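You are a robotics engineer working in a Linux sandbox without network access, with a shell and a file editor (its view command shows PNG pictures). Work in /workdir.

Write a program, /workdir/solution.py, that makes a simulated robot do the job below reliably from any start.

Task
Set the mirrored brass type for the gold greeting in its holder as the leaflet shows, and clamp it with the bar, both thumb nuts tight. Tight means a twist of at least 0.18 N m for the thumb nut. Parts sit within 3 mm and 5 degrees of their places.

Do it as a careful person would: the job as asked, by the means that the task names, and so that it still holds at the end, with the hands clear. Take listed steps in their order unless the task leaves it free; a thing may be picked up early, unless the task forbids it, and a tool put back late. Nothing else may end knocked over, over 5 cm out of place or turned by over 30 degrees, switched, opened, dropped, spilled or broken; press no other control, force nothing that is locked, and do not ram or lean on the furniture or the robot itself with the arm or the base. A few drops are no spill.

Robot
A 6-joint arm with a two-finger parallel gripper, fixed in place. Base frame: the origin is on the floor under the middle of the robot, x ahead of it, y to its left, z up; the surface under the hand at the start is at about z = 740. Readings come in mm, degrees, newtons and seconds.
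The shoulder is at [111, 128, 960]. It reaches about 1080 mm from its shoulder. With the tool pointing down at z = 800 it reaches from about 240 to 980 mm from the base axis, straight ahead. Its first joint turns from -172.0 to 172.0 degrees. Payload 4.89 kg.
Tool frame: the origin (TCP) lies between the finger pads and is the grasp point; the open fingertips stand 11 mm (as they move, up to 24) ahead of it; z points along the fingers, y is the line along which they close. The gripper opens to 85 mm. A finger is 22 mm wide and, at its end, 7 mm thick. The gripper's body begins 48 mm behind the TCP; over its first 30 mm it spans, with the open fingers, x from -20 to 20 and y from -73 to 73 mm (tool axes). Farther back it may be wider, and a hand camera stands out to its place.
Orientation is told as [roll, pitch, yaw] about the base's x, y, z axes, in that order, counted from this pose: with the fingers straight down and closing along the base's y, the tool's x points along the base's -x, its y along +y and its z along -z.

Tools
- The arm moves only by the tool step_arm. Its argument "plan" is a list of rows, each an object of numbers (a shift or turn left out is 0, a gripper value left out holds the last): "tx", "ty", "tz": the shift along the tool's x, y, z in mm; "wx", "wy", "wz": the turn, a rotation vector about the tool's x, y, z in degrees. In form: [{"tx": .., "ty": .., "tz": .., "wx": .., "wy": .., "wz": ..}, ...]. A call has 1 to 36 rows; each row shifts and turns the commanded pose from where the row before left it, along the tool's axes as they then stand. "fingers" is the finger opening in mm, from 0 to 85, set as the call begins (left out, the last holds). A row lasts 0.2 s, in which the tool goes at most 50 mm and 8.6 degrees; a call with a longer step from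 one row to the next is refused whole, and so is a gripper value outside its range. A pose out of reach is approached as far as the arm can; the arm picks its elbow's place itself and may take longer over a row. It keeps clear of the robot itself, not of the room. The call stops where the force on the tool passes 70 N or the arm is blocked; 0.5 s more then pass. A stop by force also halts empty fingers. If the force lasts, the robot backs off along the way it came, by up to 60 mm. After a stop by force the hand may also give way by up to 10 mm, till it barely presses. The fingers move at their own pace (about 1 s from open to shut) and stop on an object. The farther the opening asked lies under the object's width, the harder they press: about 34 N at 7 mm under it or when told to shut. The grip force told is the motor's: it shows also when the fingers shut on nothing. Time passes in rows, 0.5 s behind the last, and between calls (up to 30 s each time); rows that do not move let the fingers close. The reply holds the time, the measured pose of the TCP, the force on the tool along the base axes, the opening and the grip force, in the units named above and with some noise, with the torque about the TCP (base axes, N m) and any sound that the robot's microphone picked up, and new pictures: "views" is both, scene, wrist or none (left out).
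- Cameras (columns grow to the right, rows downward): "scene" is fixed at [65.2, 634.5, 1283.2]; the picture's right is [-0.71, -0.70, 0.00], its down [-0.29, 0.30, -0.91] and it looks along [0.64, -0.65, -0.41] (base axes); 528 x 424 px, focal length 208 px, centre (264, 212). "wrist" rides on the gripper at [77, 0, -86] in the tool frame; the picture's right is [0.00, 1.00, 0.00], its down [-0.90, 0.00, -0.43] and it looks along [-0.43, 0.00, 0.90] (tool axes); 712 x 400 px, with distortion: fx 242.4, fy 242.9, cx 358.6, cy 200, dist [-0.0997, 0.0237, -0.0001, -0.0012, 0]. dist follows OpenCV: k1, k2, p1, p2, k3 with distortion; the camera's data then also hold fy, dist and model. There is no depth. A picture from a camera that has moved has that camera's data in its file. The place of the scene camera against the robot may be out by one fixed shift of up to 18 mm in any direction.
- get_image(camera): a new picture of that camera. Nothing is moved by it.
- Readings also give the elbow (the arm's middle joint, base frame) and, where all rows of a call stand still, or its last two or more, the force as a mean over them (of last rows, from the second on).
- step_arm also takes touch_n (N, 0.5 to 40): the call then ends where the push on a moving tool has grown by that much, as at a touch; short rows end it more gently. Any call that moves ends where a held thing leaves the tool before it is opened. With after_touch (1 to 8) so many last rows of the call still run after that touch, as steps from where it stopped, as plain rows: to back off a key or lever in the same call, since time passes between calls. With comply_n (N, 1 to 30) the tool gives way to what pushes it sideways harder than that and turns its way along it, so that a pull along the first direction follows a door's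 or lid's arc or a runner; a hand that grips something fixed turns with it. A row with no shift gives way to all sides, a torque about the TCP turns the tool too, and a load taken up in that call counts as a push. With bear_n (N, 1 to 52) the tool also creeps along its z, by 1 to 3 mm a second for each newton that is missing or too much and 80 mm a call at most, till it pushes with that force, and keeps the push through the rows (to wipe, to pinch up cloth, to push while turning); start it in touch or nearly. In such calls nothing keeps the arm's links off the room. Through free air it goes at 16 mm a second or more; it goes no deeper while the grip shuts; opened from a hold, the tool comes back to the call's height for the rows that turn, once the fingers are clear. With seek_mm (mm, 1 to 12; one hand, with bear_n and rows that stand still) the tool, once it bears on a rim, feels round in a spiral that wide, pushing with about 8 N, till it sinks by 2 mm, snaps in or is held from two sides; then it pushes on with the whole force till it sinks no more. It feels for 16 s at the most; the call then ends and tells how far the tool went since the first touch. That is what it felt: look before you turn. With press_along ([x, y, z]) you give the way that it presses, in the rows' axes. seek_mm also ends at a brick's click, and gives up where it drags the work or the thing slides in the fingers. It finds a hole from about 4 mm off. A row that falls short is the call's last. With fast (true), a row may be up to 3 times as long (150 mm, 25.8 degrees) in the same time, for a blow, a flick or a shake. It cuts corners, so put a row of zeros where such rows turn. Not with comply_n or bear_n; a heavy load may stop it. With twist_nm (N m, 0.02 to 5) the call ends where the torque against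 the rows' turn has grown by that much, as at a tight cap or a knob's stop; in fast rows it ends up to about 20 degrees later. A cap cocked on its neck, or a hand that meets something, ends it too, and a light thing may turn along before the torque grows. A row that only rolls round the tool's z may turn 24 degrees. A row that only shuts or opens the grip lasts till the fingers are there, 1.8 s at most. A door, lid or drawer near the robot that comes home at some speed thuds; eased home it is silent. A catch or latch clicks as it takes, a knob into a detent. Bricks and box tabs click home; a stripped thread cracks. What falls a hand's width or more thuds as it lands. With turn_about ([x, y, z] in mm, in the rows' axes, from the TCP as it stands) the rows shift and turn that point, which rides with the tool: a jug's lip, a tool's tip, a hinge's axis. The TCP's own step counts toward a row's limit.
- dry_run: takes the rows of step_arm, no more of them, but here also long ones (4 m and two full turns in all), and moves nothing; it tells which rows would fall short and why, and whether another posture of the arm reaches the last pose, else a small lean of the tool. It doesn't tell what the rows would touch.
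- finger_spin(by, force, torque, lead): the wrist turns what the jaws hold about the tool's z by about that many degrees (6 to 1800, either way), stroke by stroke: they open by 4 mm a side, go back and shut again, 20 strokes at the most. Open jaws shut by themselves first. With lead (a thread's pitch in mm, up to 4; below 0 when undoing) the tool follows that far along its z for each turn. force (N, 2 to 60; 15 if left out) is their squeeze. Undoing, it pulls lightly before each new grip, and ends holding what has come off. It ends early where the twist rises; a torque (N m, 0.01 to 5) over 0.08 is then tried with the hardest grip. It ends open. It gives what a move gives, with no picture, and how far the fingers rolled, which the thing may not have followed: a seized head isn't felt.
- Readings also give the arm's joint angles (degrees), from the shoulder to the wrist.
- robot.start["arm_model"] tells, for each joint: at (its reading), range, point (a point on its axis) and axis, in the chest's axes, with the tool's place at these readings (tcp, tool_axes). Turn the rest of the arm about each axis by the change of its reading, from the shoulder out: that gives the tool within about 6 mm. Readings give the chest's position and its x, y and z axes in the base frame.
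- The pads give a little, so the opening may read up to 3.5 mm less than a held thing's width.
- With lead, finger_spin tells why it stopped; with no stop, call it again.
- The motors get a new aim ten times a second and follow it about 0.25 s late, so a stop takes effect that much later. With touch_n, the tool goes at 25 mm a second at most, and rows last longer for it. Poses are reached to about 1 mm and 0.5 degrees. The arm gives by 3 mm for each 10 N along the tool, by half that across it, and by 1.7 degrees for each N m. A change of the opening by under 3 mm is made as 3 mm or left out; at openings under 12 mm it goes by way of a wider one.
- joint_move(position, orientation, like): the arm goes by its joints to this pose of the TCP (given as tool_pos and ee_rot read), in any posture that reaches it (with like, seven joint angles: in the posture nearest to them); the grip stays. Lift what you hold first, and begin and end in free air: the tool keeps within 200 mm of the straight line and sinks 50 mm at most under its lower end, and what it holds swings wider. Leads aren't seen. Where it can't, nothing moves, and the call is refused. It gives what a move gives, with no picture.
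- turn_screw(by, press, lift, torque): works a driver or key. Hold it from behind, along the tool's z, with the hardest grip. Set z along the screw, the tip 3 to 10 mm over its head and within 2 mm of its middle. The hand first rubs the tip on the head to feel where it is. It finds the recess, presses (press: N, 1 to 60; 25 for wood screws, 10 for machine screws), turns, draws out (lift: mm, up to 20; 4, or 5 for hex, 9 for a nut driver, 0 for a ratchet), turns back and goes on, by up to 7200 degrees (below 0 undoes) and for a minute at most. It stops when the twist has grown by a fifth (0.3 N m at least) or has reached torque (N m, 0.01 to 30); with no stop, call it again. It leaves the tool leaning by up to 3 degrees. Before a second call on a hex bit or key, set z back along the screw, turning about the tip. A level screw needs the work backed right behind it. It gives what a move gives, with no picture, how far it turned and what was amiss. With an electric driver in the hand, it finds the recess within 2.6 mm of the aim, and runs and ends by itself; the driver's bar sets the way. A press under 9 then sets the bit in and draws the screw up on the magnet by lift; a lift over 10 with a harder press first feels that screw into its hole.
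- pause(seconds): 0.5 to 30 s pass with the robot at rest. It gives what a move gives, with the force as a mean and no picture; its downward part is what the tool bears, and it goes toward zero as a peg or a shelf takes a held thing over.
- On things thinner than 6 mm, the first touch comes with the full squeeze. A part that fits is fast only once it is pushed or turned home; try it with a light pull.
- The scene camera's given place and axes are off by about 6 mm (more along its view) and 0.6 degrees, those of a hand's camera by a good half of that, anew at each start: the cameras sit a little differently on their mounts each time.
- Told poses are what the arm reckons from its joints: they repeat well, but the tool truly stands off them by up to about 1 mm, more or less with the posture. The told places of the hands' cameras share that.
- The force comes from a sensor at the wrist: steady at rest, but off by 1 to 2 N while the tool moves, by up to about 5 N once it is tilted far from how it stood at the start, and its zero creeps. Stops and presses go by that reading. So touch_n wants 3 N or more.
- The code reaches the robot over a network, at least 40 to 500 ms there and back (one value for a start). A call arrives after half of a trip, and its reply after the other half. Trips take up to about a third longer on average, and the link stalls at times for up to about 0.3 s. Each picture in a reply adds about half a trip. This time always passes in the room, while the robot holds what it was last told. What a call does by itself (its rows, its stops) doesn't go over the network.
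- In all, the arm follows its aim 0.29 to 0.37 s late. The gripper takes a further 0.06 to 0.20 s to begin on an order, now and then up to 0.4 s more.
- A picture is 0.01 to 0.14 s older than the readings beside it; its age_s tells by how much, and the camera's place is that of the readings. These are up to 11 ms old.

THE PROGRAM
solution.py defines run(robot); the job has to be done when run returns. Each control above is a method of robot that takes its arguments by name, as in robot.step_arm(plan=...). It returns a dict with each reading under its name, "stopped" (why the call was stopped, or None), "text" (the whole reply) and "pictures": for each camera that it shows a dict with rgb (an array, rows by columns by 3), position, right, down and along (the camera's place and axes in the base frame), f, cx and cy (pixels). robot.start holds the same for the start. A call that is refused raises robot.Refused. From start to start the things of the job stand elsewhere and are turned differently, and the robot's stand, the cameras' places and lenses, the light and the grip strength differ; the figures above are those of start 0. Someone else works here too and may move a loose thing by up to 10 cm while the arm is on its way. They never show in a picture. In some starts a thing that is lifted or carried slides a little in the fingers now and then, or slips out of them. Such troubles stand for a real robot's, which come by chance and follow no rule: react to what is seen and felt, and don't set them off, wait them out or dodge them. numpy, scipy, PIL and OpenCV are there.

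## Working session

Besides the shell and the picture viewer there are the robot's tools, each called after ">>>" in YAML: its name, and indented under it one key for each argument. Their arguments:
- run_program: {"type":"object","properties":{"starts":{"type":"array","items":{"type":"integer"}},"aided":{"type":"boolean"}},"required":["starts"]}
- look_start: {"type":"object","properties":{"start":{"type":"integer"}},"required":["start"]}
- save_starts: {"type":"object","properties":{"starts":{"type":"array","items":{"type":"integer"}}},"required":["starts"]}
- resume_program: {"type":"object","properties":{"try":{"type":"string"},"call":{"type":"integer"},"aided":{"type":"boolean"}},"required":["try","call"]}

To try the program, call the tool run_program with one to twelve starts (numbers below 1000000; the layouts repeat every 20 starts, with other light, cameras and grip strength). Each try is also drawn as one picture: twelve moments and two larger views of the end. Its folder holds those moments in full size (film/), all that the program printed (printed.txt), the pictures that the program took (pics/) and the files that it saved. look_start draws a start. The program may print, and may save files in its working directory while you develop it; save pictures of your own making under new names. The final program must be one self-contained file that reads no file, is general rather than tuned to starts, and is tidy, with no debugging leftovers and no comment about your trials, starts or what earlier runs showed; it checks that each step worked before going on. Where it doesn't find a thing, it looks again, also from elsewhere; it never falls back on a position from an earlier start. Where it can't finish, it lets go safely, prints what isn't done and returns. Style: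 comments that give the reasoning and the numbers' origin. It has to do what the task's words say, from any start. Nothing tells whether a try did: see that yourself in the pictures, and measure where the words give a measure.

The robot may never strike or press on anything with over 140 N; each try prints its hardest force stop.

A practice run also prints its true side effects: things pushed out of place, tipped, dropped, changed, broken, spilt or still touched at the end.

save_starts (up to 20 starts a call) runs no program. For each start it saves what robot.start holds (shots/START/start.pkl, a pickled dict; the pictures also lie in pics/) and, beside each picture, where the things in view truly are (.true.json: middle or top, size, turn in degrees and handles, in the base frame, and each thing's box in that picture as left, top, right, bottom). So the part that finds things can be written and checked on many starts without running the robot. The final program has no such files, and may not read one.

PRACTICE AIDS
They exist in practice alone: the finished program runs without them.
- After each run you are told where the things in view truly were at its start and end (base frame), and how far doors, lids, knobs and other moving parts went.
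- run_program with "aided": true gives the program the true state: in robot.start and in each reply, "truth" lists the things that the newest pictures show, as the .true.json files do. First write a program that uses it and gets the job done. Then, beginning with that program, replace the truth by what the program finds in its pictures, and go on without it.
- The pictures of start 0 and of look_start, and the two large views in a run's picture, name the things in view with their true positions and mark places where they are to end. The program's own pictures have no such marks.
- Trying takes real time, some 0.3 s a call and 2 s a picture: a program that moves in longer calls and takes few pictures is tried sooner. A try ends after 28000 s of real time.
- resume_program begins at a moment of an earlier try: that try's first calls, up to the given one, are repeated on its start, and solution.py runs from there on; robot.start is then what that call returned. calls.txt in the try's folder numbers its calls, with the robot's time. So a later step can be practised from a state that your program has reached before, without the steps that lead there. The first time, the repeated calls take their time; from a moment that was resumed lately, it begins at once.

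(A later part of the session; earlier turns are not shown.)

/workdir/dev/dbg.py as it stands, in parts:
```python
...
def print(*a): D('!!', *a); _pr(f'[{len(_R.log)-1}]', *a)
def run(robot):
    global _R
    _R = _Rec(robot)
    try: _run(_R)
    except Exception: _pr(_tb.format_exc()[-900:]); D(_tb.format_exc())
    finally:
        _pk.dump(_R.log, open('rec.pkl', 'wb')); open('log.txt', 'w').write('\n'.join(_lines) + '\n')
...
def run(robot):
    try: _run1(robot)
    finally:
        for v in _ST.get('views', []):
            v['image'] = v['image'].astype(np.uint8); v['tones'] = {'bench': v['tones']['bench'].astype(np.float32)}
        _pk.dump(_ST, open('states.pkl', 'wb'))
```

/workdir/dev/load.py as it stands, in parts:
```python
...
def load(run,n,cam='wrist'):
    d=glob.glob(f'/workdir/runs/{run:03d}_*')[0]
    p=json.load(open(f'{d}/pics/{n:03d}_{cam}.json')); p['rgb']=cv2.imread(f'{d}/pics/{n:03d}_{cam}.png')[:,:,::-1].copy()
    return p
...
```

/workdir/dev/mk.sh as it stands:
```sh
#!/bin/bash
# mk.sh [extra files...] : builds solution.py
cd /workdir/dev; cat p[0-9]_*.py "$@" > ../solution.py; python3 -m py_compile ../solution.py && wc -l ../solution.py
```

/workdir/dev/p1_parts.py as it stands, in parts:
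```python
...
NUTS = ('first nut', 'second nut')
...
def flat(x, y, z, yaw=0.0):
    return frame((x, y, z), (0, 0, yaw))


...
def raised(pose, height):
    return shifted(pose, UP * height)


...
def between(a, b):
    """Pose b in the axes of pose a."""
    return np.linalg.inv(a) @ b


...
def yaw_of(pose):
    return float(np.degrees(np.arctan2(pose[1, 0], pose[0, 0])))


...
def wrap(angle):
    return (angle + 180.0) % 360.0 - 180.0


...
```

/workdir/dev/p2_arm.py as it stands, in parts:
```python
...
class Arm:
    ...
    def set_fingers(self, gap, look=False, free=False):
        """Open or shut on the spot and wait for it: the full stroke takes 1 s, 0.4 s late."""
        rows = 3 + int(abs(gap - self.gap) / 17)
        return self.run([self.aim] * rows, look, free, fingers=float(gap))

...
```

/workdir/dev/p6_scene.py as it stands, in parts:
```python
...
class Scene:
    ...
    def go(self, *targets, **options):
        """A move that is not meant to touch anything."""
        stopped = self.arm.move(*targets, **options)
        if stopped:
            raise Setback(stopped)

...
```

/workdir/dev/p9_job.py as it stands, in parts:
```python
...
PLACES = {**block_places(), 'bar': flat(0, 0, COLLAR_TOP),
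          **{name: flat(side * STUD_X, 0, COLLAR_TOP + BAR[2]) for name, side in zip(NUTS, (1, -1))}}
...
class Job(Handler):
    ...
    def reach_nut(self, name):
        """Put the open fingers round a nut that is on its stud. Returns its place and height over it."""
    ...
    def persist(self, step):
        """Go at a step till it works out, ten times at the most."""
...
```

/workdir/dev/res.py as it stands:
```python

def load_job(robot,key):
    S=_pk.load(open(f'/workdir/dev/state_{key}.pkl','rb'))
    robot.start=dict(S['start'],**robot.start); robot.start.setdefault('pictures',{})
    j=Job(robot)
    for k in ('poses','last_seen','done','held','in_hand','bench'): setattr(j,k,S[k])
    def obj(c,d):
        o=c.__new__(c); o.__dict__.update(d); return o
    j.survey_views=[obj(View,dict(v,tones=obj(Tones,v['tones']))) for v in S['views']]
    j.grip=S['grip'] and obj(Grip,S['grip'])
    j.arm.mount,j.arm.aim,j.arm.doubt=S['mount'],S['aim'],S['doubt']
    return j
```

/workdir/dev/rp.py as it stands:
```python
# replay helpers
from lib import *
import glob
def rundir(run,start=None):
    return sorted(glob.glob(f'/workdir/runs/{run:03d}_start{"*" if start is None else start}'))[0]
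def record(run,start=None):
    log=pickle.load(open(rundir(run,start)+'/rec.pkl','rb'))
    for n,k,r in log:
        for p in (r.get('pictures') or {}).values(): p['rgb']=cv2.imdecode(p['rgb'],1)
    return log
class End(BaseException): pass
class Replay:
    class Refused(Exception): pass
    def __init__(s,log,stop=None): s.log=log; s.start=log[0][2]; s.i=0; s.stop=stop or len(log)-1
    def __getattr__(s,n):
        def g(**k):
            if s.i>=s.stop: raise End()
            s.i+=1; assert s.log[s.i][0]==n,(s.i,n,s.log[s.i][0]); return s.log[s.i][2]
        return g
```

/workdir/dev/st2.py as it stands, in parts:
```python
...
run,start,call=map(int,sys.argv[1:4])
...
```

```bash
cd /workdir/dev && cat p6_scene.py p7_scout.py
```

```text
# ---------------------------------------------------------------------------------------
# The bench as it is known, and moving about over it
# ---------------------------------------------------------------------------------------
BOARDS = ('tray', 'holder', 'rest board')
CRUISE = BENCH + 60                 # clears all that lies about: a block on the tray is 52 high


class Scene:
    """Where the things are believed to be, and the room that they leave to the arm."""

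    def __init__(self, robot):
        self.arm = Arm(robot)
        self.poses = {}
        self.held = None            # the name of the thing in the fingers
        self.in_hand = None         # its pose in the tool frame
        self.done = []              # the things that are in their places on the holder

    def solids(self, *but):
        return [solid for name, pose in self.poses.items() if name not in but
                for solid in SHAPES[name].solids(pose)]

    def held_solids(self):
        return SHAPES[self.held].solids(self.arm.pose @ self.in_hand) if self.held else []

    def over(self, board, points):
        """Whether any of the points lies over this board."""
        half = SHAPES[board].boxes[0][1, :2]
        return board in self.poses and np.any(np.all(np.abs(local(self.poses[board], points)[..., :2]) < half, -1))

    def ground(self, point):
        """Height of the board or the bench under a point."""
        return BENCH + max(SHAPES[board].boxes[0][1, 2] * self.over(board, point) for board in BOARDS)

    def distance(self, points, *but, extra=0.0):
        """How near the points come to the bench or to a thing, up to 20 mm."""
        room = min(20.0, np.min(points[:, 2] - BENCH - extra))
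        middle = points.mean(axis=0)
        spread = np.linalg.norm(points - middle, axis=1).max() + np.max(extra)
        for pose, corners in self.solids(*but):
            if box_distance(middle, pose, corners) < spread + room:
                room = min(room, np.min(box_distance(points, pose, corners) - extra))
        return float(room)

    def room(self, tool, gap, *but):
        """The clearance of hand, camera and wrist at this pose; far below 0 if out of reach."""
        joints = self.arm.solve(tool)
        if joints is None:
            return -1000.0
        points, extra = hand_points(round(gap))
        wrist = self.arm.forward(joints)[2][4:]             # its joints are 130 mm thick
        return min(self.distance(carry(tool, points), *but, extra=extra),
                   self.distance(wrist, *but, extra=75.0))

    def lowest(self, tool, gap):
        """Height of the lowest point of the hand and of what it holds."""
        points = [hand_points(round(gap))[0]]
        if self.held:
            points.append(SHAPES[self.held].corners(self.in_hand))
        return carry(tool, np.vstack(points))[:, 2].min()

    def aloft(self, tool, gap):
        """The pose raised to where all that the arm carries is at cruising height."""
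        return raised(tool, max(0.0, CRUISE - self.lowest(tool, gap)))

    def go(self, *targets, **options):
        """A move that is not meant to touch anything."""
        stopped = self.arm.move(*targets, **options)
        if stopped:
            raise Setback(stopped)

    def travel(self, target, gap=None, **options):
        """Go to a pose in free air: straight if that way is clear, else in an arch."""
        arm = self.arm
        if gap is not None:
            options['fingers'] = float(gap)
        gap = max(arm.gap, gap or 0)
        start = self.aloft(arm.aim, gap)
        ways = [[start, target]]
        for rise in (30, 80, 150):
            top = max(start[2, 3], target[2, 3]) + rise
            ways.append([raised(start, rise), raised(target, rise), target])
            middle = arm.line(start, target, 10)
            middle = middle[len(middle) // 2]
            inward = -unit(middle[:3, 3] * (1, 1, 0)) * rise
            ways.append([start, shifted(middle, inward + UP * (top - middle[2, 3])), target])

        def tightest(way):
            poses = [p for a, b in zip(way, way[1:]) for p in arm.line(a, b, 40)]
            return min(min(self.room(p, gap), self.lowest(p, gap) - CRUISE + 15) for p in poses)

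        enough = min(8.0, self.room(start, gap), self.room(target, gap)) - 1
        way = next((w for w in ways if tightest(w) >= enough), None) or max(ways, key=tightest)
        self.go(*way[int(way[0][2, 3] < arm.aim[2, 3] + 1):], **options)

    def viewpoint(self, point, distance, turn=0.0, lean=0.0):
        """A pose from which the point lies mid-picture, above the fingers.

        At turn 0 the camera is on the robot's side of the hand; lean tips the fingers away
        from the robot. Both are changed as little as reach and room allow."""
        outward = unit(point * (1, 1, 0))
        bearing = np.degrees(np.arctan2(outward[1], outward[0]))
        sight = CAMERA_AT + distance * spin((0, -18, 0)) @ UP
        changes = itertools.product((0, 15, -15, 30, -30, 50, -50, 80, -80), (0, 8, 16, 24, 32, 40, 50))
        for more_turn, more_lean in sorted(changes, key=lambda c: abs(c[0]) + 2 * c[1]):
            tool = tool_pose(point, bearing + turn + more_turn, np.cross(outward, UP) * (lean + more_lean))
            tool = self.aloft(tool @ frame(-sight), 85)
            if self.room(tool, 85) >= 15:
                return tool
        return None


# ---------------------------------------------------------------------------------------
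# Looking for things
# ---------------------------------------------------------------------------------------
FAR, NEAR = 400.0, 200.0            # camera distances for an overview and for a close look


class Scout(Scene):
    """Finds the things with the wrist camera."""

    def __init__(self, robot):
        super().__init__(robot)
        self.first_pictures = robot.start['pictures']
        self.bench = None           # its colour in the wrist camera
        self.survey_views = []
        self.last_seen = {}         # the poses that things had before they went missing

    def snap(self):
        view = self.arm.view()
        view.tones = Tones(view, bench_colour(view) if self.bench is None else self.bench)
        return view

    def look(self, point, distance, turn=0.0, lean=0.0):
        """Views of the point: one, or none if there is no place to see it from."""
        tool = self.viewpoint(np.asarray(point, float), distance, turn, lean)
        if tool is None:
            return []
        self.travel(tool, look=True)
        return [self.snap()]

    def screens(self):
        """The leaflet has brass type printed on it, which must not be taken for the real."""
        return SHAPES['leaflet'].solids(self.poses['leaflet']) if 'leaflet' in self.poses else []

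    def glyphs(self, view):
        return find_glyphs(view, BENCH + POCKET_FLOOR + FACE, self.screens())

    def overviews(self, *first):
        """Overviews of the points given, then of more and more of the bench round the first."""
        grid = [carry(flat(0, 0, BENCH, bearing), (radius, 0, 0))
                for radius in (480, 780) for bearing in range(-60, 121, 20)]
        grid.sort(key=lambda p: np.linalg.norm(p - first[0]))
        for point in [*first, *grid[:10]]:
            yield from self.look(point, FAR)

    # -- the survey at the start ----------------------------------------------------------

    def find_tray(self, *first):
        """The tray's pose follows from the glyphs that stand in their pockets."""
        for view in self.overviews(*first):
            glyphs = self.glyphs(view)
            pockets = np.array([(*POCKET[name], 0) for name in glyphs]).reshape(-1, 3)
            places = np.array([pose[:3, 3] for pose in glyphs.values()]).reshape(-1, 3) * (1, 1, 0)
            best = []
            for name, pose in glyphs.items():
                tray = flat(*pose[:2, 3], 0, yaw_of(pose)) @ flat(*-np.array(POCKET[name]), 0)
                agree = np.flatnonzero(np.linalg.norm(carry(tray, pockets) - places, axis=1) < 14)
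                best = max(best, agree, key=len)
            if len(best) >= 5:
                a, b = (p[best] - p[best].mean(axis=0) for p in (pockets, places))
                tray = flat(0, 0, BENCH, np.degrees(np.arctan2(np.cross(a, b)[:, 2].sum(), np.sum(a * b))))
                tray = shifted(tray, (places[best] - carry(tray, pockets[best])).mean(axis=0) * (1, 1, 0))
                self.poses = {'tray': tray}
                self.bench = bench_colour(view)
                self.note_blocks(view, {name: pose for name, pose in glyphs.items() if apart(pose, tray) < 150})
                return view
        raise GiveUp('the tray of type was not found')

    def calibrate(self):
        """Find how the camera sits on the hand: it is off its told place by up to 7 mm.

        Only the right mount keeps the glyphs in their pockets, at their known height, while
        the hand turns, leans, rises and sinks over the tray. True if such a mount was found."""
        tray = self.poses['tray']
        centre = carry(tray, UP * (POCKET_FLOOR + FACE))
        names = [n for n in WIDTH if n in self.poses and self.in_pocket(self.poses[n]) == POCKET[n]]
        pockets = np.array([(*POCKET[n], POCKET_FLOOR + FACE) for n in names])
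        sightings = []
        for distance, turn, lean in ((230, 0, 22), (330, -95, 0), (220, -45, -15), (320, 45, -15), (210, 95, 0)):
            for view in self.look(centre, distance, turn, lean):
                glyphs = self.glyphs(view)
                seen = [n for n in names if n in glyphs]
                if seen:
                    pixels = np.array([view.project(carry(glyphs[n], UP * FACE)) for n in seen])
                    sightings.append((view, [names.index(n) for n in seen], pixels))
        # How far off may be: the mount, the tray's pose, and each block in its pocket.
        slack = np.r_[[6] * 3, [1] * 3, 10, 10, 0.5, 3, [0.5] * 2 * len(names)]

        def misses(x):
            faces = carry(tray @ flat(*x[6:10]), pockets + np.c_[x[10:].reshape(-1, 2), np.zeros(len(names))])
            pixels = [(view.mounted(x[:6]).project(faces[which]) - seen).ravel() for view, which, seen in sightings]
            return np.concatenate([*pixels, 0.3 * x / slack])           # pixels scatter by 0.3

        if len(sightings) < 4:
            return False
        x = least_squares(misses, 0 * slack, loss='soft_l1', f_scale=0.4).x
        self.arm.mount = x[:6]
        return np.percentile(np.abs(misses(x)[:-len(x)]), 85) < 0.8

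    def survey(self):
        views = [self.arm.view(), View(self.first_pictures['scene'])]
        tones = [Tones(view, bench_colour(view)) for view in views]
        guess, _ = find_rectangle(views, [t.brown for t in tones], [t.bench for t in tones],
                                  (350, 150, BENCH + TRAY_TOP), 800, (TRAY, TRAY), 8, 24)
        self.find_tray(guess[:3, 3])
        for _ in range(3):
            calibrated = self.calibrate()
            views = [self.find_tray(self.poses['tray'][:3, 3])]
            if calibrated:
                break
        else:
            raise GiveUp('the camera could not be calibrated')
        # Type is set from the tray toward its +x side, so the rest is first looked for there.
        tray = self.poses['tray']
        places = self.overviews(carry(tray, (300, 0, 0)), carry(tray, (600, 0, 0)))
        for view in places:
            views.append(view)
            if len(views) >= 3 and self.find_boards(views):
                break
        else:
            raise GiveUp('the holder or the board with the bar was not found')
        leaflet, score = find_leaflet(views, self.poses['holder'][:3, 3], 550)
        if score > 0.35:
            self.poses['leaflet'] = leaflet
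        self.survey_views = views
        for view in views:
            self.note_blocks(view, self.glyphs(view), *self.poses)
        # All are found before any is touched, so that the hand knows what to keep clear of.
        for name in ('bar', *NUTS, *ROWS[0][1], *ROWS[1][1]):
            if name not in self.poses:
                self.last_seen[name] = self.poses['tray' if name in WIDTH else 'rest board']
                self.search(name, views)

    def find_boards(self, views, names=('holder', 'rest board')):
        """The two grey plates, told apart by their size. True if those named were found."""
        found = {}
        for name in names:
            length, width, thick = SHAPES[name].boxes[0][1] * (2, 2, 1)
            centre = np.mean([v.tool[:3, 3] for v in views], axis=0) * (1, 1, 0) + UP * (BENCH + thick)
            # The other plate is much like it, and so is blanked out where it is known.
            others = self.solids(name, *WIDTH, 'bar', *NUTS) + [s for n, p in found.items() for s in SHAPES[n].solids(p)]
            grey = [v.tones.grey * (1 - painted(outlines(v, others), v.tones.grey.shape)) for v in views]
            pose, score = find_rectangle(views, grey, [v.tones.bench for v in views],
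                                         centre, 250 + 90 * len(views), (length, width))
            pose, share = fit(SHAPES[name], raised(pose, -thick), views, (8, 8, 0, 0, 0, 4), (7, 5, 3, 2, 1.5))
            if score < 0.45 or share < 0.3:
                return False
            found[name] = pose
        if 'rest board' in found:
            def wood(pose):
                points = carry(pose, [[(x, y, 19) for x in (-52, -8) for y in (-70, 70)]])
                return top_view(views, [v.tones.brown for v in views], points, 0.0).mean()

            found['rest board'] = max((found['rest board'] @ flat(0, 0, 0, a) for a in (0, 180)), key=wood)
        self.poses.update(found)
        return True

    def follow_holder(self, view):
        """Bring the holder's pose up to date from a close view, and with it all that is set in it.
        False if it had to be searched for, which takes the hand elsewhere."""
        before = self.poses['holder']
        solids = self.solids('holder') + self.held_solids()
        pose, share = best_fit(SHAPES['holder'], [before], [view], (5, 5, 1.5, 0, 0, 2), solids)
        pose = flat(*pose[:2, 3], BENCH, yaw_of(pose))
        if share < 0.5:
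            views = []
            for view in self.overviews(before[:3, 3]):
                views.append(view)
                if self.find_boards(views, ['holder']):
                    break
            else:
                raise GiveUp('the holder was not found again')
            pose = nearest_turn(self.poses['holder'], before, 2)
        self.poses['holder'] = pose
        for name in self.done:
            self.poses[name] = pose @ between(before, self.poses[name])
        return share >= 0.5

    # -- loose parts ----------------------------------------------------------------------

    def in_pocket(self, pose):
        """The middle of the pocket in which a block at this pose stands, or None."""
        for place in POCKET.values():
            if np.linalg.norm(local(self.poses['tray'], pose[:3, 3])[:2] - place) < 8:
                return place
        return None

    def stood(self, pose, view):
        """A block's pose as one view gives it, set down along the line of sight."""
        pixel = view.project(carry(pose, UP * FACE))
        z = BENCH + POCKET_FLOOR
        for _ in range(2):
            pose = flat(*view.on_level(pixel, z + FACE)[:2], z, yaw_of(pose))
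            z = BENCH + POCKET_FLOOR if self.in_pocket(pose) else self.ground(pose[:3, 3])
        return flat(*view.on_level(pixel, z + FACE)[:2], z, yaw_of(pose))

    def as_before(self, name, pose, ways):
        """Of the turns at which a block looks alike, the one that it had, or has in the tray."""
        return nearest_turn(pose, {**self.last_seen, **self.poses}.get(name, self.poses['tray']), ways)

    def note_blocks(self, view, glyphs, *but):
        """Take note of the blocks that are new, or are clearly not where they were."""
        for name in glyphs.keys() - {self.held, *self.done, *but}:
            pose = self.as_before(name, self.stood(glyphs[name], view), ALIKE.get(name, 1))
            if self.in_pocket(pose) and abs(yaw_of(between(self.poses['tray'], pose))) < 20:
                pose = flat(*pose[:3, 3], yaw_of(self.poses['tray']))
            # A half hidden glyph may pass for another, so a place that is taken stays so.
            if all(apart(pose, known) > 10 for other, known in self.poses.items() if other in WIDTH):
                self.poses[name] = pose

    def confirm(self, name, view):
        """Refine a thing's pose in a close view; False if it is not there."""
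        pose = self.poses[name]
        slack = (4, 4, 0, 0, 0, 4) if tilt_of(pose) < 0.1 else (2, 2, 2, 2, 2, 2)
        # The star looks the same at each fifth of a turn, and the O much the same at any
        # turn, so there the block has to tell.
        turns = {'star': (0, 72, -72, 144, -144), 'O': (0, 6, -6, 12, -12)}.get(name, (0,))
        starts = [pose @ flat(0, 0, 0, turn) for turn in turns]
        pose, share = best_fit(SHAPES[name], starts, [view], slack, self.solids(name))
        # In a shadow half the edges may not show; then the colour has to bear the rest out.
        total, cast = covered([view], [self.votes(name, view)], SHAPES[name].solids(pose))
        there = share > 0.55 or (share > 0.3 and total > 0.7 * cast and apart(pose, self.poses[name]) < 2.5)
        if there:
            self.poses[name] = pose
        return there

    def lose(self, name):
        self.last_seen[name] = self.poses.pop(name)
        self.done = [other for other in self.done if other != name]

    def votes(self, name, view):
        """Where the view shows the thing's material, leaving out the known things made of the like."""
        if name == 'bar':
            return unexplained(view, view.tones.dark, self.solids(name, *BOARDS, 'leaflet'))
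        rests = SHAPES['rest board'].solids(self.poses['rest board'])[1:]
        return unexplained(view, view.tones.brass, self.solids(name, *BOARDS, 'leaflet', 'bar') + rests)

    def likely_spots(self, name, view):
        """Places in an overview where the thing may be, the likeliest first."""
        near = self.last_seen[name][:3, 3]
        if name == 'bar':
            pose, score = find_bar([view], near, 350)
            return [pose[:3, 3]] * (score > 0.3)
        glyphs = self.glyphs(view)
        self.note_blocks(view, glyphs, name)
        mask = cv2.morphologyEx(np.uint8(self.votes(name, view) > 0), cv2.MORPH_OPEN, np.ones((3, 3)))
        spots = [spot for spot, _ in blobs(view, mask, BENCH + 18, 200, 3500 if name in WIDTH else 1600)
                 if np.linalg.norm(spot - near) < 400 and view.sees(spot[None], self.screens())[0]]
        spots.sort(key=lambda spot: np.linalg.norm(spot - near))
        return [carry(self.stood(glyphs[name], view), UP * 16)] + spots if name in glyphs else spots

    def examine(self, name, spot):
        """Look at a spot from three sides. True if the thing is there, whichever way up."""
        shape = SHAPES[name]
        views = [view for turn in (-100, 0, 100) for view in self.look(spot, NEAR + shape.radius, turn)]
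        if len(views) < 2:
            return False
        votes = [self.votes(name, view) for view in views]
        if name == 'bar':
            level = find_bar(views, spot, 80)[0]
            starts = [level @ frame((0, 0, z), spin((0, pitch, 0)) @ spin((roll, 0, 0)))
                      for z in range(-18, 31, 6) for pitch in range(-12, 13, 4) for roll in (0, 90)]
        else:
            middle = find_middle(views, votes, spot, shape.radius / 2)
            turns = all_ways_up(range(0, 181, 30), range(0, 180, 20)) if name in WIDTH else all_ways_up(range(0, 91, 15), [0])
            starts = [frame(middle, turn) for turn in turns]
        # A block that shows its glyph is best started from that, at each turn at which it looks alike.
        ways = ALIKE.get(name, 1)
        guesses = [self.stood(glyphs[name], view) @ flat(0, 0, 0, 360 * way / ways) for view in views
                   if name in WIDTH and name in (glyphs := self.glyphs(view)) for way in range(ways)]
        starts = [start @ frame(-shape.middle) for start in starts]
        pose, share, vote = find_pose(shape, views, votes, starts, guesses, self.solids())
        # The dark face round a glyph votes against its block, so only a block may vote low.
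        if share < (0.35 if vote > 0.85 else 0.5) or vote < (0.0 if name in WIDTH else 0.5):
            return False
        if name not in WIDTH and tilt_of(pose) > 90:
            pose = pose @ frame(2 * shape.middle, (180, 0, 0))          # the same either way up
        if name in TWO_WAY:
            pose = self.as_before(name, pose, 2)
        # Most things lie flat on a known height; where that fits as well, it is the surer.
        upright = np.abs(pose[2, :3]) == np.abs(pose[2, :3]).max()
        righting = swing(pose[:3, :3] @ (upright * np.sign(pose[2, :3])), UP)
        middle = carry(pose, shape.middle)
        level = min((shape.laid(spin(righting) @ pose[:3, :3], middle * (1, 1, 0) + UP * (BENCH + z))
                     for z in (0, POCKET_FLOOR, REST_BOARD[2], TRAY_TOP, REST_TOP)),
                    key=lambda p: np.linalg.norm(carry(p, shape.middle) - middle))
        level, level_share = fit(shape, level, views, 3 * np.r_[~upright, upright], solids=self.solids())
        self.poses[name] = level if np.linalg.norm(righting) < 12 and level_share > share - 0.04 else pose
        return True

    def search(self, name, views=()):
        """Find a thing: in the views at hand, then in overviews round where it was last."""
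        tried = []
        more_views = self.overviews(self.last_seen[name][:3, 3], self.poses['holder'][:3, 3])
        for view in itertools.chain(views[::-1], more_views):
            for spot in self.likely_spots(name, view)[:3]:
                if sum(np.linalg.norm(spot - other) < 25 for other in tried) < 2 and len(tried) < 14:
                    tried.append(spot)
                    if self.examine(name, spot):
                        return
        raise GiveUp(f'the {name} was not found')

    def free_spot(self):
        """A point amid bare bench, in easy reach and not far from the holder."""
        step, holder = 10.0, self.poses['holder'][:3, 3]
        points = level_grid(holder, 500, step)
        bare = top_view(self.survey_views, [v.tones.bench for v in self.survey_views], points, 0.0)
        room = step * cv2.distanceTransform(np.uint8(cv2.medianBlur(bare, 3) > 0.5), cv2.DIST_L2, 5)
        for solid in self.solids():
            room = np.minimum(room, box_distance(points, *solid))
        awkward = np.maximum(np.abs(np.hypot(points[..., 0], points[..., 1]) - 620) - 130, 0)
        score = np.minimum(room, 150) - 0.1 * np.linalg.norm(points - holder, axis=-1) - awkward
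        return points.reshape(-1, 3)[score.argmax()]
```

```bash
cd /workdir && ls runs | tr '\n' ' '; echo; for f in runs/*/log.txt; do if grep -q tighten_nut $f; then echo == $f; sed -n '/tighten_nut/,$p' $f | grep -E 'tighten_nut|STOP' | cut -c1-200 | head -12; fi; done; cat runs/031*/printed.txt | cut -c1-200
```

```text
002_start1 003_start7 004_start7 005_start7 006_start6 007_start7 008_start7 009_start20 009_start21 009_start22 009_start23 009_start24 009_start25 009_start26 009_start27 009_start28 009_start29 009_start30 009_start31 010_start5 010_start6 011_start6 012_start6 013_start2 014_start6 015_start2 016_start2 017_start2 017_start31 018_start31 019_start2 020_start2 021_start2 022_start0 022_start6 022_start7 023_start1 023_start3 023_start4 023_start5 023_start8 023_start9 024_start3 025_start5 026_start9 027_start3 028_start3 029_start3 030_start3 031_start3 
== runs/022_start0/log.txt
[254] tighten_nut second nut 0 t 997.70
[258]    STOP finger_spin the twist at the wrist rose to the torque asked for 211.00
[259] tighten_nut first nut 0 t 1033.70
[263]    STOP finger_spin the twist at the wrist rose to the torque asked for 106.00
[264] tighten_nut second nut 0 t 1062.10
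[268]    STOP finger_spin the twist at the wrist rose to the torque asked for 16.00
[269] tighten_nut first nut 0 t 1085.10
[273]    STOP finger_spin the twist at the wrist rose to the torque asked for 16.00
== runs/022_start6/log.txt
[293] tighten_nut second nut 0 t 1112.50
[297]    STOP finger_spin the twist at the wrist rose to the torque asked for 179.00
[298] tighten_nut first nut 0 t 1148.80
[302]    STOP finger_spin the twist at the wrist rose to the torque asked for 103.00
[303] tighten_nut second nut 0 t 1178.20
[307]    STOP finger_spin the twist at the wrist rose to the torque asked for 20.00
[308] tighten_nut first nut 0 t 1203.00
[312]    STOP finger_spin the twist at the wrist rose to the torque asked for 0.00
== runs/022_start7/log.txt
[236] tighten_nut second nut 0 t 916.70
[240]    STOP finger_spin the twist at the wrist rose to the torque asked for 184.00
[241] tighten_nut first nut 0 t 950.20
[245]    STOP finger_spin the twist at the wrist rose to the torque asked for 124.00
[246] tighten_nut second nut 0 t 977.50
[250]    STOP finger_spin the twist at the wrist rose to the torque asked for 0.00
[251] tighten_nut first nut 0 t 998.60
[255]    STOP finger_spin the twist at the wrist rose to the torque asked for 0.00
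== runs/023_start8/log.txt
[257] tighten_nut second nut 0 t 1092.60
[261]    STOP finger_spin the twist at the wrist rose to the torque asked for 189.00
[262] tighten_nut first nut 0 t 1128.70
[266]    STOP finger_spin the twist at the wrist rose to the torque asked for 104.00
[267] tighten_nut second nut 0 t 1154.90
[271]    STOP finger_spin the twist at the wrist rose to the torque asked for 12.00
[272] tighten_nut first nut 0 t 1178.20
[276]    STOP finger_spin the twist at the wrist rose to the torque asked for 1.00
== runs/023_start9/log.txt
[221] tighten_nut second nut 0 t 1016.90
[225]    STOP finger_spin the twist at the wrist rose to the torque asked for 179.00
[226] tighten_nut first nut 0 t 1053.50
[230]    STOP finger_spin the twist at the wrist rose to the torque asked for 170.00
[231] tighten_nut second nut 0 t 1092.20
[235]    STOP finger_spin the twist at the wrist rose to the torque asked for 19.00
[236] tighten_nut first nut 0 t 1116.70
[240]    STOP finger_spin the twist at the wrist rose to the torque asked for 0.00
== runs/030_start3/log.txt
[161] tighten_nut second nut t 2182.90
[165]    STOP finger_spin it turns too hard, or the strokes slip, at about 0.23 N m 690.00
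[168] tighten_nut second nut t 2259.70
[172]    STOP finger_spin None 720.00
[175] tighten_nut second nut t 2329.10
[179]    STOP finger_spin None 720.00
[182] tighten_nut second nut t 2397.90
[186]    STOP finger_spin None 720.00
[189] tighten_nut second nut t 2467.40
[193]    STOP finger_spin None 720.00
[196] tighten_nut second nut t 2541.20
[200]    STOP finger_spin None 545.00
[66] {'name': 'thumb nut', 'centre': [573.0, 216.0, 776.0], 'size': [26.0, 26.0, 12.0], 'yaw': -106.0, 'tilt': 0, 'foot_top_z': [770.0, 782.0]}
[73] s 0 [-0.03, -0.02, -0.04, -0.02] 90
[80] s 1 [-0.04, -0.08, -0.15, -0.05] 90
[87] s 2 [-0.19, -0.23, -0.22, -0.12] 30
[94] s 3 [-0.18, -0.19, -0.16, -0.08] 1
[105] f 0 [-0.11, -0.18, -0.21, -0.08] 79
[112] f 1 [-0.21, -0.2, -0.22, -0.1] 2
[123] s 0 [-0.17, -0.16, -0.13, -0.09] 0
[134] f 0 [-0.22, -0.2, -0.21, -0.1] 1
```

```bash
cd /workdir/dev && cat > ex17.py <<'EOF'
def _run(robot):
    j=load_job(robot,'23_3_220'); arm=j.arm
    while len(j.done)<13: j.persist(j.next_step)
    def nut(name):
        c=(j.poses['holder']@PLACES[name])[:2,3]
        T=arm.reply['truth']; T=T.get('things',[]) if isinstance(T,dict) else T; T=[t for t in T if 'nut' in str(t.get('name',t.get('label',t)))]
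        T=[t for t in T if np.linalg.norm(np.array(t['centre'][:2])-c)<10]
        return T and T[0]
    def stroke(name,start,twist,rate):
        j.go(start,look=True); t0=nut(name); m0=arm.reply['moment'][2]
        arm.set_fingers(0); gap=arm.gap; gf=arm.reply['gripper_force']
        st=arm.run([start@flat(0,0,0,a) for a in range(rate,91,rate)],free=False,twist_nm=twist); m=m0-arm.reply['moment'][2]
        rolled=yaw_of(between(start,arm.pose))
        arm.set_fingers(38,look=True); t1=nut(name)
        turned=t0 and t1 and round(wrap(t0['yaw']-t1['yaw']))
        print(name[0],twist,rate,'gap',gap,gf,'rolled',round(rolled),'m',round(m,2),'turned',turned,st and st[:70])
        return st
    for name in NUTS[::-1]:
        j.reach_nut(name); start=arm.aim@flat(0,0,0,-45)
        for tw in [0.26]*5+[0.2]*3:
            if stroke(name,start,tw,5): break
        j.go(raised(arm.aim,55),step_mm=15)
    for name in NUTS[::-1]:
        j.reach_nut(name); start=arm.aim@flat(0,0,0,-45)
        for rate in (3,5,10,18):
            for tw in (0.19,0.21,0.23,0.25,0.27):
                if not stroke(name,start,tw,rate): break
        j.go(raised(arm.aim,55),step_mm=15)
EOF
./mk.sh dbg.py res.py ex17.py; cat ed.py; cat st2.py; cat /workdir/runs/031*/calls.txt | head -5
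```

```text
2047 ../solution.py
class F:
    def __init__(s,f): s.f=f; s.s=open(f).read()
    def sub(s,a,b):
        assert s.s.count(a)==1,(a,s.s.count(a)); s.s=s.s.replace(a,b); open(s.f,'w').write(s.s); return s
    def span(s,a,b,new):
        assert s.s.count(a)==1,(a,s.s.count(a)); i=s.s.index(a); j=s.s.index(b,i); s.s=s.s[:i]+new+s.s[j:]; open(s.f,'w').write(s.s); return s
# st2.py RUN START CALL : state at the last step begun at or before that call (numbers of log.txt); prints the call to resume at
import sys,glob,pickle
run,start,call=map(int,sys.argv[1:4])
d=sorted(glob.glob(f'/workdir/runs/{run:03d}_start{start}'))[0]
A=pickle.load(open(d+'/states.pkl','rb')); n=len(pickle.load(open(d+'/rec.pkl','rb')))-1
c=max(k for k in A if isinstance(k,int) and k<=call)
import re
total=max(int(m) for m in re.findall(r'^\s*(\d+)',open(d+'/calls.txt').read(),re.M))
key=f'{run}_{start}_{c}'
pickle.dump(dict(A[c],views=A['views'],start=A['start']),open(f'/workdir/dev/state_{key}.pkl','wb')); open('/workdir/dev/key.txt','w').write(key)
print(key,'resume at',c+total-n,A[c]['done'],A[c]['held'])
1 4.7 s step_arm
2 7.8 s step_arm
3 12.2 s step_arm
4 15.4 s step_arm
5 19.2 s step_arm
```

>>> resume_program:
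  try: "023_start3"
  call: 220
  aided: true

```text
start 3: the program ran to its end; ended at 1503 s after 227 calls; force stops 0; side effects: none; picture: runs/032_start3/film.png
truly, at the start (base frame, mm): type holder middle [663.0, 270.0, 760.0], turned -149.0 degrees; brass star block middle [528.0, 351.0, 763.0], turned -39.0 degrees; letter w block middle [435.0, 427.0, 763.0], turned -39.0 degrees; letter i block middle [632.0, 479.0, 763.0], turned -39.0 degrees; letter t block middle [580.0, 415.0, 763.0], turned -39.0 degrees; letter h block middle [586.0, 517.0, 763.0], turned -39.0 degrees; letter l block middle [487.0, 491.0, 763.0], turned -39.0 degrees; letter o block middle [534.0, 453.0, 763.0], turned -39.0 degrees; letter v block middle [389.0, 465.0, 763.0], turned -39.0 degrees; letter e block middle [539.0, 554.0, 763.0], turned -39.0 degrees; brass heart block middle [482.0, 389.0, 763.0], turned -39.0 degrees; clamp bar middle [881.0, 133.0, 764.0], turned 46.0 degrees; thumb nut middle [1008.0, 132.0, 755.0], turned -34.0 degrees; thumb nut middle [971.0, 77.0, 755.0], turned 146.0 degrees
truly, at the end (base frame, mm): type holder middle [663.0, 270.0, 760.0], turned -149.0 degrees; brass star block middle [697.0, 317.0, 768.0], turned 31.0 degrees; letter w block middle [671.0, 301.0, 768.0], turned 31.0 degrees; letter i block middle [649.0, 288.0, 768.0], turned 31.0 degrees; letter t block middle [631.0, 278.0, 768.0], turned 31.0 degrees; letter h block middle [608.0, 263.0, 768.0], turned 31.0 degrees; letter l block middle [722.0, 279.0, 768.0], turned 31.0 degrees; letter o block middle [700.0, 267.0, 768.0], turned 31.0 degrees; letter v block middle [676.0, 252.0, 768.0], turned 31.0 degrees; letter e block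 middle [655.0, 239.0, 768.0], turned 31.0 degrees; brass heart block middle [632.0, 225.0, 768.0], turned 31.0 degrees; clamp bar middle [664.0, 270.0, 766.0], turned 31.0 degrees; thumb nut middle [573.0, 216.0, 775.0], turned -107.0 degrees; thumb nut middle [753.0, 324.0, 779.0], turned -11.0 degrees; leaflet middle [905.0, 466.0, 873.0], turned -45.0 degrees; clamp board middle [903.0, 113.0, 749.0], turned -44.0 degrees
0.04 turned 89 None
[98] s 0.26 5 gap 25.9 19.9 rolled 90 m -0.04 turned 90 None
[102] s 0.26 5 gap 25.9 19.6 rolled 90 m -0.06 turned 90 None
[106] s 0.26 5 gap 25.9 19.5 rolled 90 m -0.11 turned 73 None
[110] s 0.26 5 gap 25.2 19.6 rolled 90 m -0.15 turned 22 None
[114] s 0.2 5 gap 25.6 20.0 rolled 25 m -0.01 turned 0 stopped in row 7: the torque grew by the amount asked; the commanded p
[122] f 0.26 5 gap 25.9 20.3 rolled 90 m -0.02 turned 90 None
[126] f 0.26 5 gap 25.9 20.2 rolled 90 m 0.0 turned 89 None
[130] f 0.26 5 gap 25.9 19.7 rolled 90 m 0.01 turned 90 None
[134] f 0.26 5 gap 25.9 19.5 rolled 90 m 0.0 turned 90 None
[138] f 0.26 5 gap 25.9 19.4 rolled 90 m 0.01 turned 90 None
[142] f 0.2 5 gap 25.9 19.6 rolled 90 m -0.02 turned 90 None
[146] f 0.2 5 gap 25.9 19.6 rolled 90 m -0.01 turned 89 None
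[150] f 0.2 5 gap 25.9 20.2 rolled 90 m 0.01 turned 90 None
[158] s 0.19 3 gap 25.6 19.6 rolled 23 m 0.06 turned 0 stopped in row 10: the torque grew by the amount asked; the commanded 
[162] s 0.21 3 gap 25.6 20.2 rolled 25 m 0.01 turned 1 stopped in row 10: the torque grew by the amount asked; the commanded 
[166] s 0.23 3 gap 25.6 19.8 rolled 25 m 0.0 turned 0 stopped in row 11: the torque grew by the amount asked; the commanded 
[170] s 0.25 3 gap 25.6 19.5 rolled 86 m -0.02 turned 1 stopped in row 30: the torque grew by the amount asked; the commanded 
[174] s 0.27 3 gap 25.6 19.8 rolled 89 m -0.22 turned 2 None
[178] s 0.19 5 gap 25.6 20.2 rolled 28 m -0.02 turned 0 stopped in row 8: the torque grew by the amount asked; the commanded p
[182] s 0.21 5 gap 25.6 20.4 rolled 60 m 0.0 turned 1 stopped in row 14: the torque grew by the amount asked; the commanded 
[186] s 0.23 5 gap 25.6 19.8 rolled 89 m 0.0 turned 0 stopped in row 18: the torque grew by the amount asked; the commanded 
[190] s 0.25 5 gap 25.2 19.7 rolled 90 m -0.22 turned 1 None
[194] s 0.19 10 gap 25.2 19.7 rolled 1 m 0.0 turned 0 stopped in row 2: the torque grew by the amount asked; the commanded p
[198] s 0.21 10 gap 25.2 19.8 rolled 89 m -0.16 turned 1 None
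[202] s 0.19 18 gap 25.2 19.7 rolled 7 m 0.0 turned 0 stopped in row 2: the torque grew by the amount asked; the commanded p
[206] s 0.21 18 gap 25.2 19.8 rolled 89 m -0.15 turned 0 None
[214] f 0.19 3 gap 25.9 19.8 rolled 90 m 0.0 turned 90 None
[218] f 0.19 5 gap 25.9 19.6 rolled 90 m -0.01 turned 90 None
[222] f 0.19 10 gap 25.9 20.2 rolled 90 m 0.0 turned 89 None
[226] f 0.19 18 gap 25.9 20.0 rolled 90 m 0.0 turned 90 None
```

```bash
cd /workdir && head -5 runs/032*/printed.txt | cut -c1-200; cut -c1-190 runs/032*/log.txt | sed -n '/run_nut_down/,$p' | head -70
```

```text
[22] Setback: stopped in row 7: the held thing left the tool; the commanded pose is now the measured one
[34] Setback: stopped in row 4: the held thing left the tool; the commanded pose is now the measured one
[94] s 0.26 5 gap 25.9 19.1 rolled 90 m -0.04 turned 89 None
[98] s 0.26 5 gap 25.9 19.9 rolled 90 m -0.04 turned 90 None
[102] s 0.26 5 gap 25.9 19.6 rolled 90 m -0.06 turned 90 None
[15] run_nut_down first nut t 665.20
[15]   grip [ 0.   0.  26.5] lean 5.28 42.00 True at [971.9  76.7 748.4]
[16]    fit confirm first nut [-0.4  0.5  0.8 -0.4 -0.1  0. ] 0.89
[22]    STOP step_arm stopped in row 7: the held thing left the tool; the commanded pose is now the measured one 
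[22] !! Setback: stopped in row 7: the held thing left the tool; the commanded pose is now the measured one
[22] recover t 681.30
[24] search first nut t 683.70
[25] examine first nut [911.6  89.4 758. ] t 685.90
[28]    find_pose [910.6  88.8 749. ] tilt 0.15 yaw -162.50 share 0.94 vote 0.98579687
[28]    fit examine ['first nut'] [-0.   0.   0.  -0.   0.  -0.1] 0.94
[28] run_nut_down first nut t 697.80
[28]   grip [ 0.   0.  26.5] lean 0.00 42.00 True at [910.6  88.8 749. ]
[29]    fit confirm first nut [ 0.  -0.3  0.   0.   0.   0. ] 0.88
[34]    STOP step_arm stopped in row 4: the held thing left the tool; the commanded pose is now the measured one 
[34] !! Setback: stopped in row 4: the held thing left the tool; the commanded pose is now the measured one
[34] recover t 711.50
[36] search first nut t 713.80
[37] examine first nut [911.5 109.2 758. ] t 716.00
[40]    find_pose [911.1 109.  748.9] tilt 1.00 yaw -58.77 share 0.97 vote 0.97927386
[40]    fit examine ['first nut'] [ 0.  -0.   0.  -0.   0.   0.1] 0.96
[40] run_nut_down first nut t 727.50
[40]   grip [ 0.   0.  26.5] lean 0.00 42.00 True at [911.1 108.9 749. ]
[41]    fit confirm first nut [ 0.1  0.1  0.  -0.   0.  -0. ] 0.91
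[47]    fit hover first nut [ 0.1  0.2  0.1  0.1 -0.2 -0. ] 0.85
[49]    feel False [ 0.6 -0.1  1.4] yaw -60.00 F [-0.2 -0.3  1.1] M [ 0.6 -0.4  0.1] gap 25.90
[50]    STOP finger_spin None 360.00
[52]    STOP finger_spin None 900.00
[54]    STOP finger_spin None 792.00
[56]    fit sits first nut [-0.2  0.5  0.2 -0.8 -0.1 -0. ] 0.77
[56] run_nut_down second nut t 907.10
[56]   spot [672.8  99.3 740. ]
[56]   grip [-0.2 -1.3 27.5] lean 15.61 42.00 False at [1008.4  131.5  749.1]
[57]    fit confirm second nut [-0.1 -0.3  0.3  0.9 -0.1 -0. ] 0.85
[62] put_down t 928.10
[62]   spot [672.8  99.3 740. ]
[65]    feel True [  26.4 -150.2  -30. ] yaw -91.61 F [ 0.1 -0.9  1. ] M [ 0.7 -0.4 -0.4] gap 25.60
[67] search second nut t 941.90
[68] examine second nut [672.2  99.8 758. ] t 944.30
[71]    find_pose [674.4  98.8 740.6] tilt 5.84 yaw 105.68 share 0.81 vote 0.97770983
[71]    fit examine ['second nut'] [ 0.5  0.1  0.  -0.  -0.   0.1] 0.89
[71]   grip [ 0.   0.  26.5] lean 0.00 42.00 True at [673.9  99.8 740. ]
[72]    fit confirm second nut [ 0.5 -0.2  0.   0.   0.   0. ] 0.83
[78]    fit hover second nut [ 0.1  0.2  0.2 -0.2 -0.1 -0. ] 0.82
[78]    fit follow_holder  [-0.1  1.2  0.2  0.   0.   0.1] 0.99
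[80]    feel True [0.6 0.2 6.7] yaw 79.80 F [ 0.1 -0.2  1.9] M [0.5 0.  0. ] gap 25.20
[81]    STOP finger_spin None 360.00
[83]    STOP finger_spin None 900.00
[85]    STOP finger_spin None 792.00
[87]    fit sits second nut [ 0.  -0.3  1.1 -0.6 -0.9 -0. ] 0.76
[88]    fit reach_nut ['second nut'] [0.  0.  1.5 0.  0.  0. ] 0.76
[88]    fit reach_nut ['second nut'] [-0.1  0.1 -3.1  0.   0.   0. ] 0.77
[94] !! s 0.26 5 gap 25.90 19.10 rolled 90 m -0.04 turned 89 None
[98] !! s 0.26 5 gap 25.90 19.90 rolled 90 m -0.04 turned 90 None
[102] !! s 0.26 5 gap 25.90 19.60 rolled 90 m -0.06 turned 90 None
[106] !! s 0.26 5 gap 25.90 19.50 rolled 90 m -0.11 turned 73 None
[110] !! s 0.26 5 gap 25.20 19.60 rolled 90 m -0.15 turned 22 None
[113]    STOP step_arm stopped in row 7: the torque grew by the amount asked; the commanded pose is now the measured one 
[114] !! s 0.20 5 gap 25.60 20.00 rolled 25 m -0.01 turned 0 stopped in row 7: the torque grew by the amount asked; the commanded p
[116]    fit follow_holder  [ 0.2 -1.2  0.9  0.   0.   0.2] 0.99
[116]    fit reach_nut ['first nut'] [ 0.2 -0.4  2.9  0.   0.   0. ] 0.75
[116]    fit reach_nut ['first nut'] [ 0.  -0.4 -1.6  0.   0.   0. ] 0.74
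[122] !! f 0.26 5 gap 25.90 20.30 rolled 90 m -0.02 turned 90 None
[126] !! f 0.26 5 gap 25.90 20.20 rolled 90 m 0.00 turned 89 None
[130] !! f 0.26 5 gap 25.90 19.70 rolled 90 m 0.01 turned 90 None
[134] !! f 0.26 5 gap 25.90 19.50 rolled 90 m 0.00 turned 90 None
[138] !! f 0.26 5 gap 25.90 19.40 rolled 90 m 0.01 turned 90 None
[142] !! f 0.20 5 gap 25.90 19.60 rolled 90 m -0.02 turned 90 None
[146] !! f 0.20 5 gap 25.90 19.60 rolled 90 m -0.01 turned 89 None
[150] !! f 0.20 5 gap 25.90 20.20 rolled 90 m 0.01 turned 90 None
[152]    fit follow_holder  [-0.3  1.   0.1  0.   0.  -0.2] 0.92
```

```bash
cd /workdir/dev && cat cl.py pic.py; python3 cl.py 32 3 44 57; python3 - <<'EOF'
import pickle
L=pickle.load(open('/workdir/runs/032_start3/rec.pkl','rb'))
for i,(n,k,r) in enumerate(L):
    T=r.get('truth')
    if T and r.get('pictures'):
        T=T.get('things',[]) if isinstance(T,dict) else T
        o=[(t['centre'],t['yaw'],t['tilt']) for t in T if 'nut' in t['name'] and abs(t['centre'][0]-753)<30]
        if o: print(i,o)
EOF
```

```text
from rp import *
log=record(int(sys.argv[1]),int(sys.argv[2]))
for i in range(int(sys.argv[3]),min(int(sys.argv[4])+1,len(log))):
    r=log[i][2]; k=log[i][1]
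    print(i,*[f'{a}={b}' for a,b in k.items() if a not in('plan','views')],len(k.get('plan',[])),r['t'],*r['tool_pos'],'|',*r['ee_rot'],'|',*r['force'],'|',r['finger_gap'],(r['stopped'] or '')[11:45])
from rp import *
log=record(int(sys.argv[1]),int(sys.argv[2])); ims=[]
for i in map(int,sys.argv[3:]):
    while 'wrist' not in (log[i][2].get('pictures') or {}): i+=1
    im=log[i][2]['pictures']['wrist']['rgb'][:,:,::-1].copy()
    cv2.putText(im,str(i),(5,20),0,0.7,(255,255,255),2); ims.append(im)
mont(ims,2 if len(ims)>1 else 1)
44 fingers=0.0 5 738.4 911.2 108.9 775.4 | 0.0 0.0 1.3 | 0.0 -0.3 2.1 | 25.9 
45 3 739.8 911.1 108.9 787.4 | 0.0 0.0 1.3 | 0.2 0.1 0.5 | 25.9 
46 4 741.4 911.2 108.8 826.6 | 0.0 0.0 1.3 | -0.4 -0.2 0.8 | 25.9 
47 15 746.0 753.0 324.2 831.9 | -0.1 -0.1 31.4 | 0.1 -0.5 0.7 | 25.9 
48 2 747.4 752.9 323.7 811.8 | 0.0 0.2 31.4 | -0.1 -0.3 1.2 | 25.9 
49 touch_n=6 10 750.2 753.0 323.9 797.7 | 0.0 0.2 31.4 | 0.0 -0.4 1.1 | 25.9 
50 by=360.0 lead=1.0 torque=0.26 force=20 0 780.2 752.8 324.2 797.1 | 0.3 0.5 31.3 | 0.1 -0.2 0.9 | 39.1 
51 4 781.8 752.6 324.2 800.9 | -0.1 -0.1 31.3 | 0.1 -0.2 1.5 | 39.1 
52 by=900.0 lead=1.0 torque=0.26 force=20 0 846.0 752.5 324.3 802.4 | 0.8 0.1 31.6 | 0.1 -0.1 1.5 | 39.1 
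53 4 847.6 751.9 323.5 798.8 | 0.0 0.1 31.2 | 0.2 -0.5 1.6 | 39.1 
54 by=792.0000000000001 lead=1.0 torque=0.26 force=20 0 902.0 752.5 324.6 799.1 | -0.4 0.1 -41.0 | 0.4 -0.2 1.9 | 39.1 
55 13 905.4 752.3 323.2 796.3 | 0.0 0.2 31.7 | 0.3 -0.4 2.2 | 39.1 
56 5 907.1 752.8 322.9 851.9 | 0.0 0.2 31.7 | 0.4 -0.6 1.5 | 39.1 
57 fingers=42.0 27 919.0 994.7 126.2 823.9 | 0.1 15.6 -159.9 | 0.2 -1.0 2.4 | 42.0 
47 [([753.0, 325.0, 812.0], -120.0, 180)]
56 [([753.0, 325.0, 776.0], -14.0, 180)]
57 [([753.0, 325.0, 776.0], -14.0, 180)]
68 [([753.0, 325.0, 776.0], -14.0, 180)]
70 [([753.0, 325.0, 776.0], -14.0, 180)]
72 [([753.0, 325.0, 776.0], -14.0, 180)]
87 [([753.0, 325.0, 776.0], -14.0, 180)]
88 [([753.0, 325.0, 776.0], -14.0, 180)]
91 [([753.0, 325.0, 776.0], -14.0, 180)]
94 [([753.0, 325.0, 776.0], -14.0, 180)]
95 [([753.0, 325.0, 776.0], -14.0, 180)]
98 [([752.0, 325.0, 777.0], -14.0, 180)]
99 [([752.0, 325.0, 777.0], -14.0, 180)]
102 [([752.0, 325.0, 778.0], -14.0, 179)]
103 [([752.0, 325.0, 778.0], -14.0, 179)]
106 [([753.0, 324.0, 779.0], -14.0, 179)]
107 [([753.0, 324.0, 779.0], -14.0, 179)]
110 [([753.0, 324.0, 779.0], -14.0, 179)]
111 [([753.0, 324.0, 779.0], -14.0, 179)]
116 [([753.0, 324.0, 779.0], -14.0, 179)]
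119 [([753.0, 324.0, 779.0], -14.0, 179)]
122 [([753.0, 324.0, 779.0], -104.0, 179)]
123 [([753.0, 324.0, 779.0], -104.0, 179)]
126 [([753.0, 324.0, 779.0], 167.0, 179)]
127 [([753.0, 324.0, 779.0], 167.0, 179)]
130 [([753.0, 324.0, 779.0], 77.0, 179)]
131 [([753.0, 324.0, 779.0], 77.0, 179)]
134 [([753.0, 324.0, 779.0], -13.0, 179)]
135 [([753.0, 324.0, 779.0], -13.0, 179)]
138 [([753.0, 324.0, 779.0], -103.0, 179)]
139 [([753.0, 324.0, 779.0], -103.0, 179)]
142 [([753.0, 324.0, 779.0], 167.0, 179)]
143 [([753.0, 324.0, 779.0], 167.0, 179)]
146 [([753.0, 324.0, 779.0], 78.0, 179)]
147 [([753.0, 324.0, 779.0], 78.0, 179)]
150 [([753.0, 324.0, 779.0], -12.0, 179)]
152 [([753.0, 324.0, 779.0], -12.0, 179)]
155 [([753.0, 324.0, 779.0], -12.0, 179)]
159 [([753.0, 324.0, 779.0], -12.0, 179)]
163 [([753.0, 324.0, 779.0], -12.0, 179)]
167 [([753.0, 324.0, 779.0], -12.0, 179)]
170 [([753.0, 324.0, 779.0], -12.0, 179)]
171 [([753.0, 324.0, 779.0], -12.0, 179)]
174 [([753.0, 324.0, 779.0], -12.0, 179)]
175 [([753.0, 324.0, 779.0], -12.0, 179)]
179 [([753.0, 324.0, 779.0], -12.0, 179)]
182 [([753.0, 324.0, 779.0], -12.0, 179)]
183 [([753.0, 324.0, 779.0], -12.0, 179)]
186 [([753.0, 324.0, 779.0], -12.0, 179)]
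187 [([753.0, 324.0, 779.0], -12.0, 179)]
190 [([753.0, 324.0, 779.0], -12.0, 179)]
191 [([753.0, 324.0, 779.0], -12.0, 179)]
194 [([753.0, 324.0, 779.0], -12.0, 179)]
195 [([753.0, 324.0, 779.0], -12.0, 179)]
198 [([753.0, 324.0, 779.0], -12.0, 179)]
199 [([753.0, 324.0, 779.0], -12.0, 179)]
203 [([753.0, 324.0, 779.0], -12.0, 179)]
206 [([753.0, 324.0, 779.0], -12.0, 179)]
208 [([753.0, 324.0, 779.0], -12.0, 179)]
211 [([753.0, 324.0, 779.0], -12.0, 179)]
214 [([753.0, 324.0, 779.0], -102.0, 179)]
215 [([753.0, 324.0, 779.0], -102.0, 179)]
218 [([753.0, 324.0, 779.0], 168.0, 179)]
219 [([753.0, 324.0, 779.0], 168.0, 179)]
222 [([752.0, 324.0, 779.0], 79.0, 179)]
223 [([752.0, 324.0, 779.0], 79.0, 179)]
226 [([753.0, 324.0, 779.0], -11.0, 179)]
```

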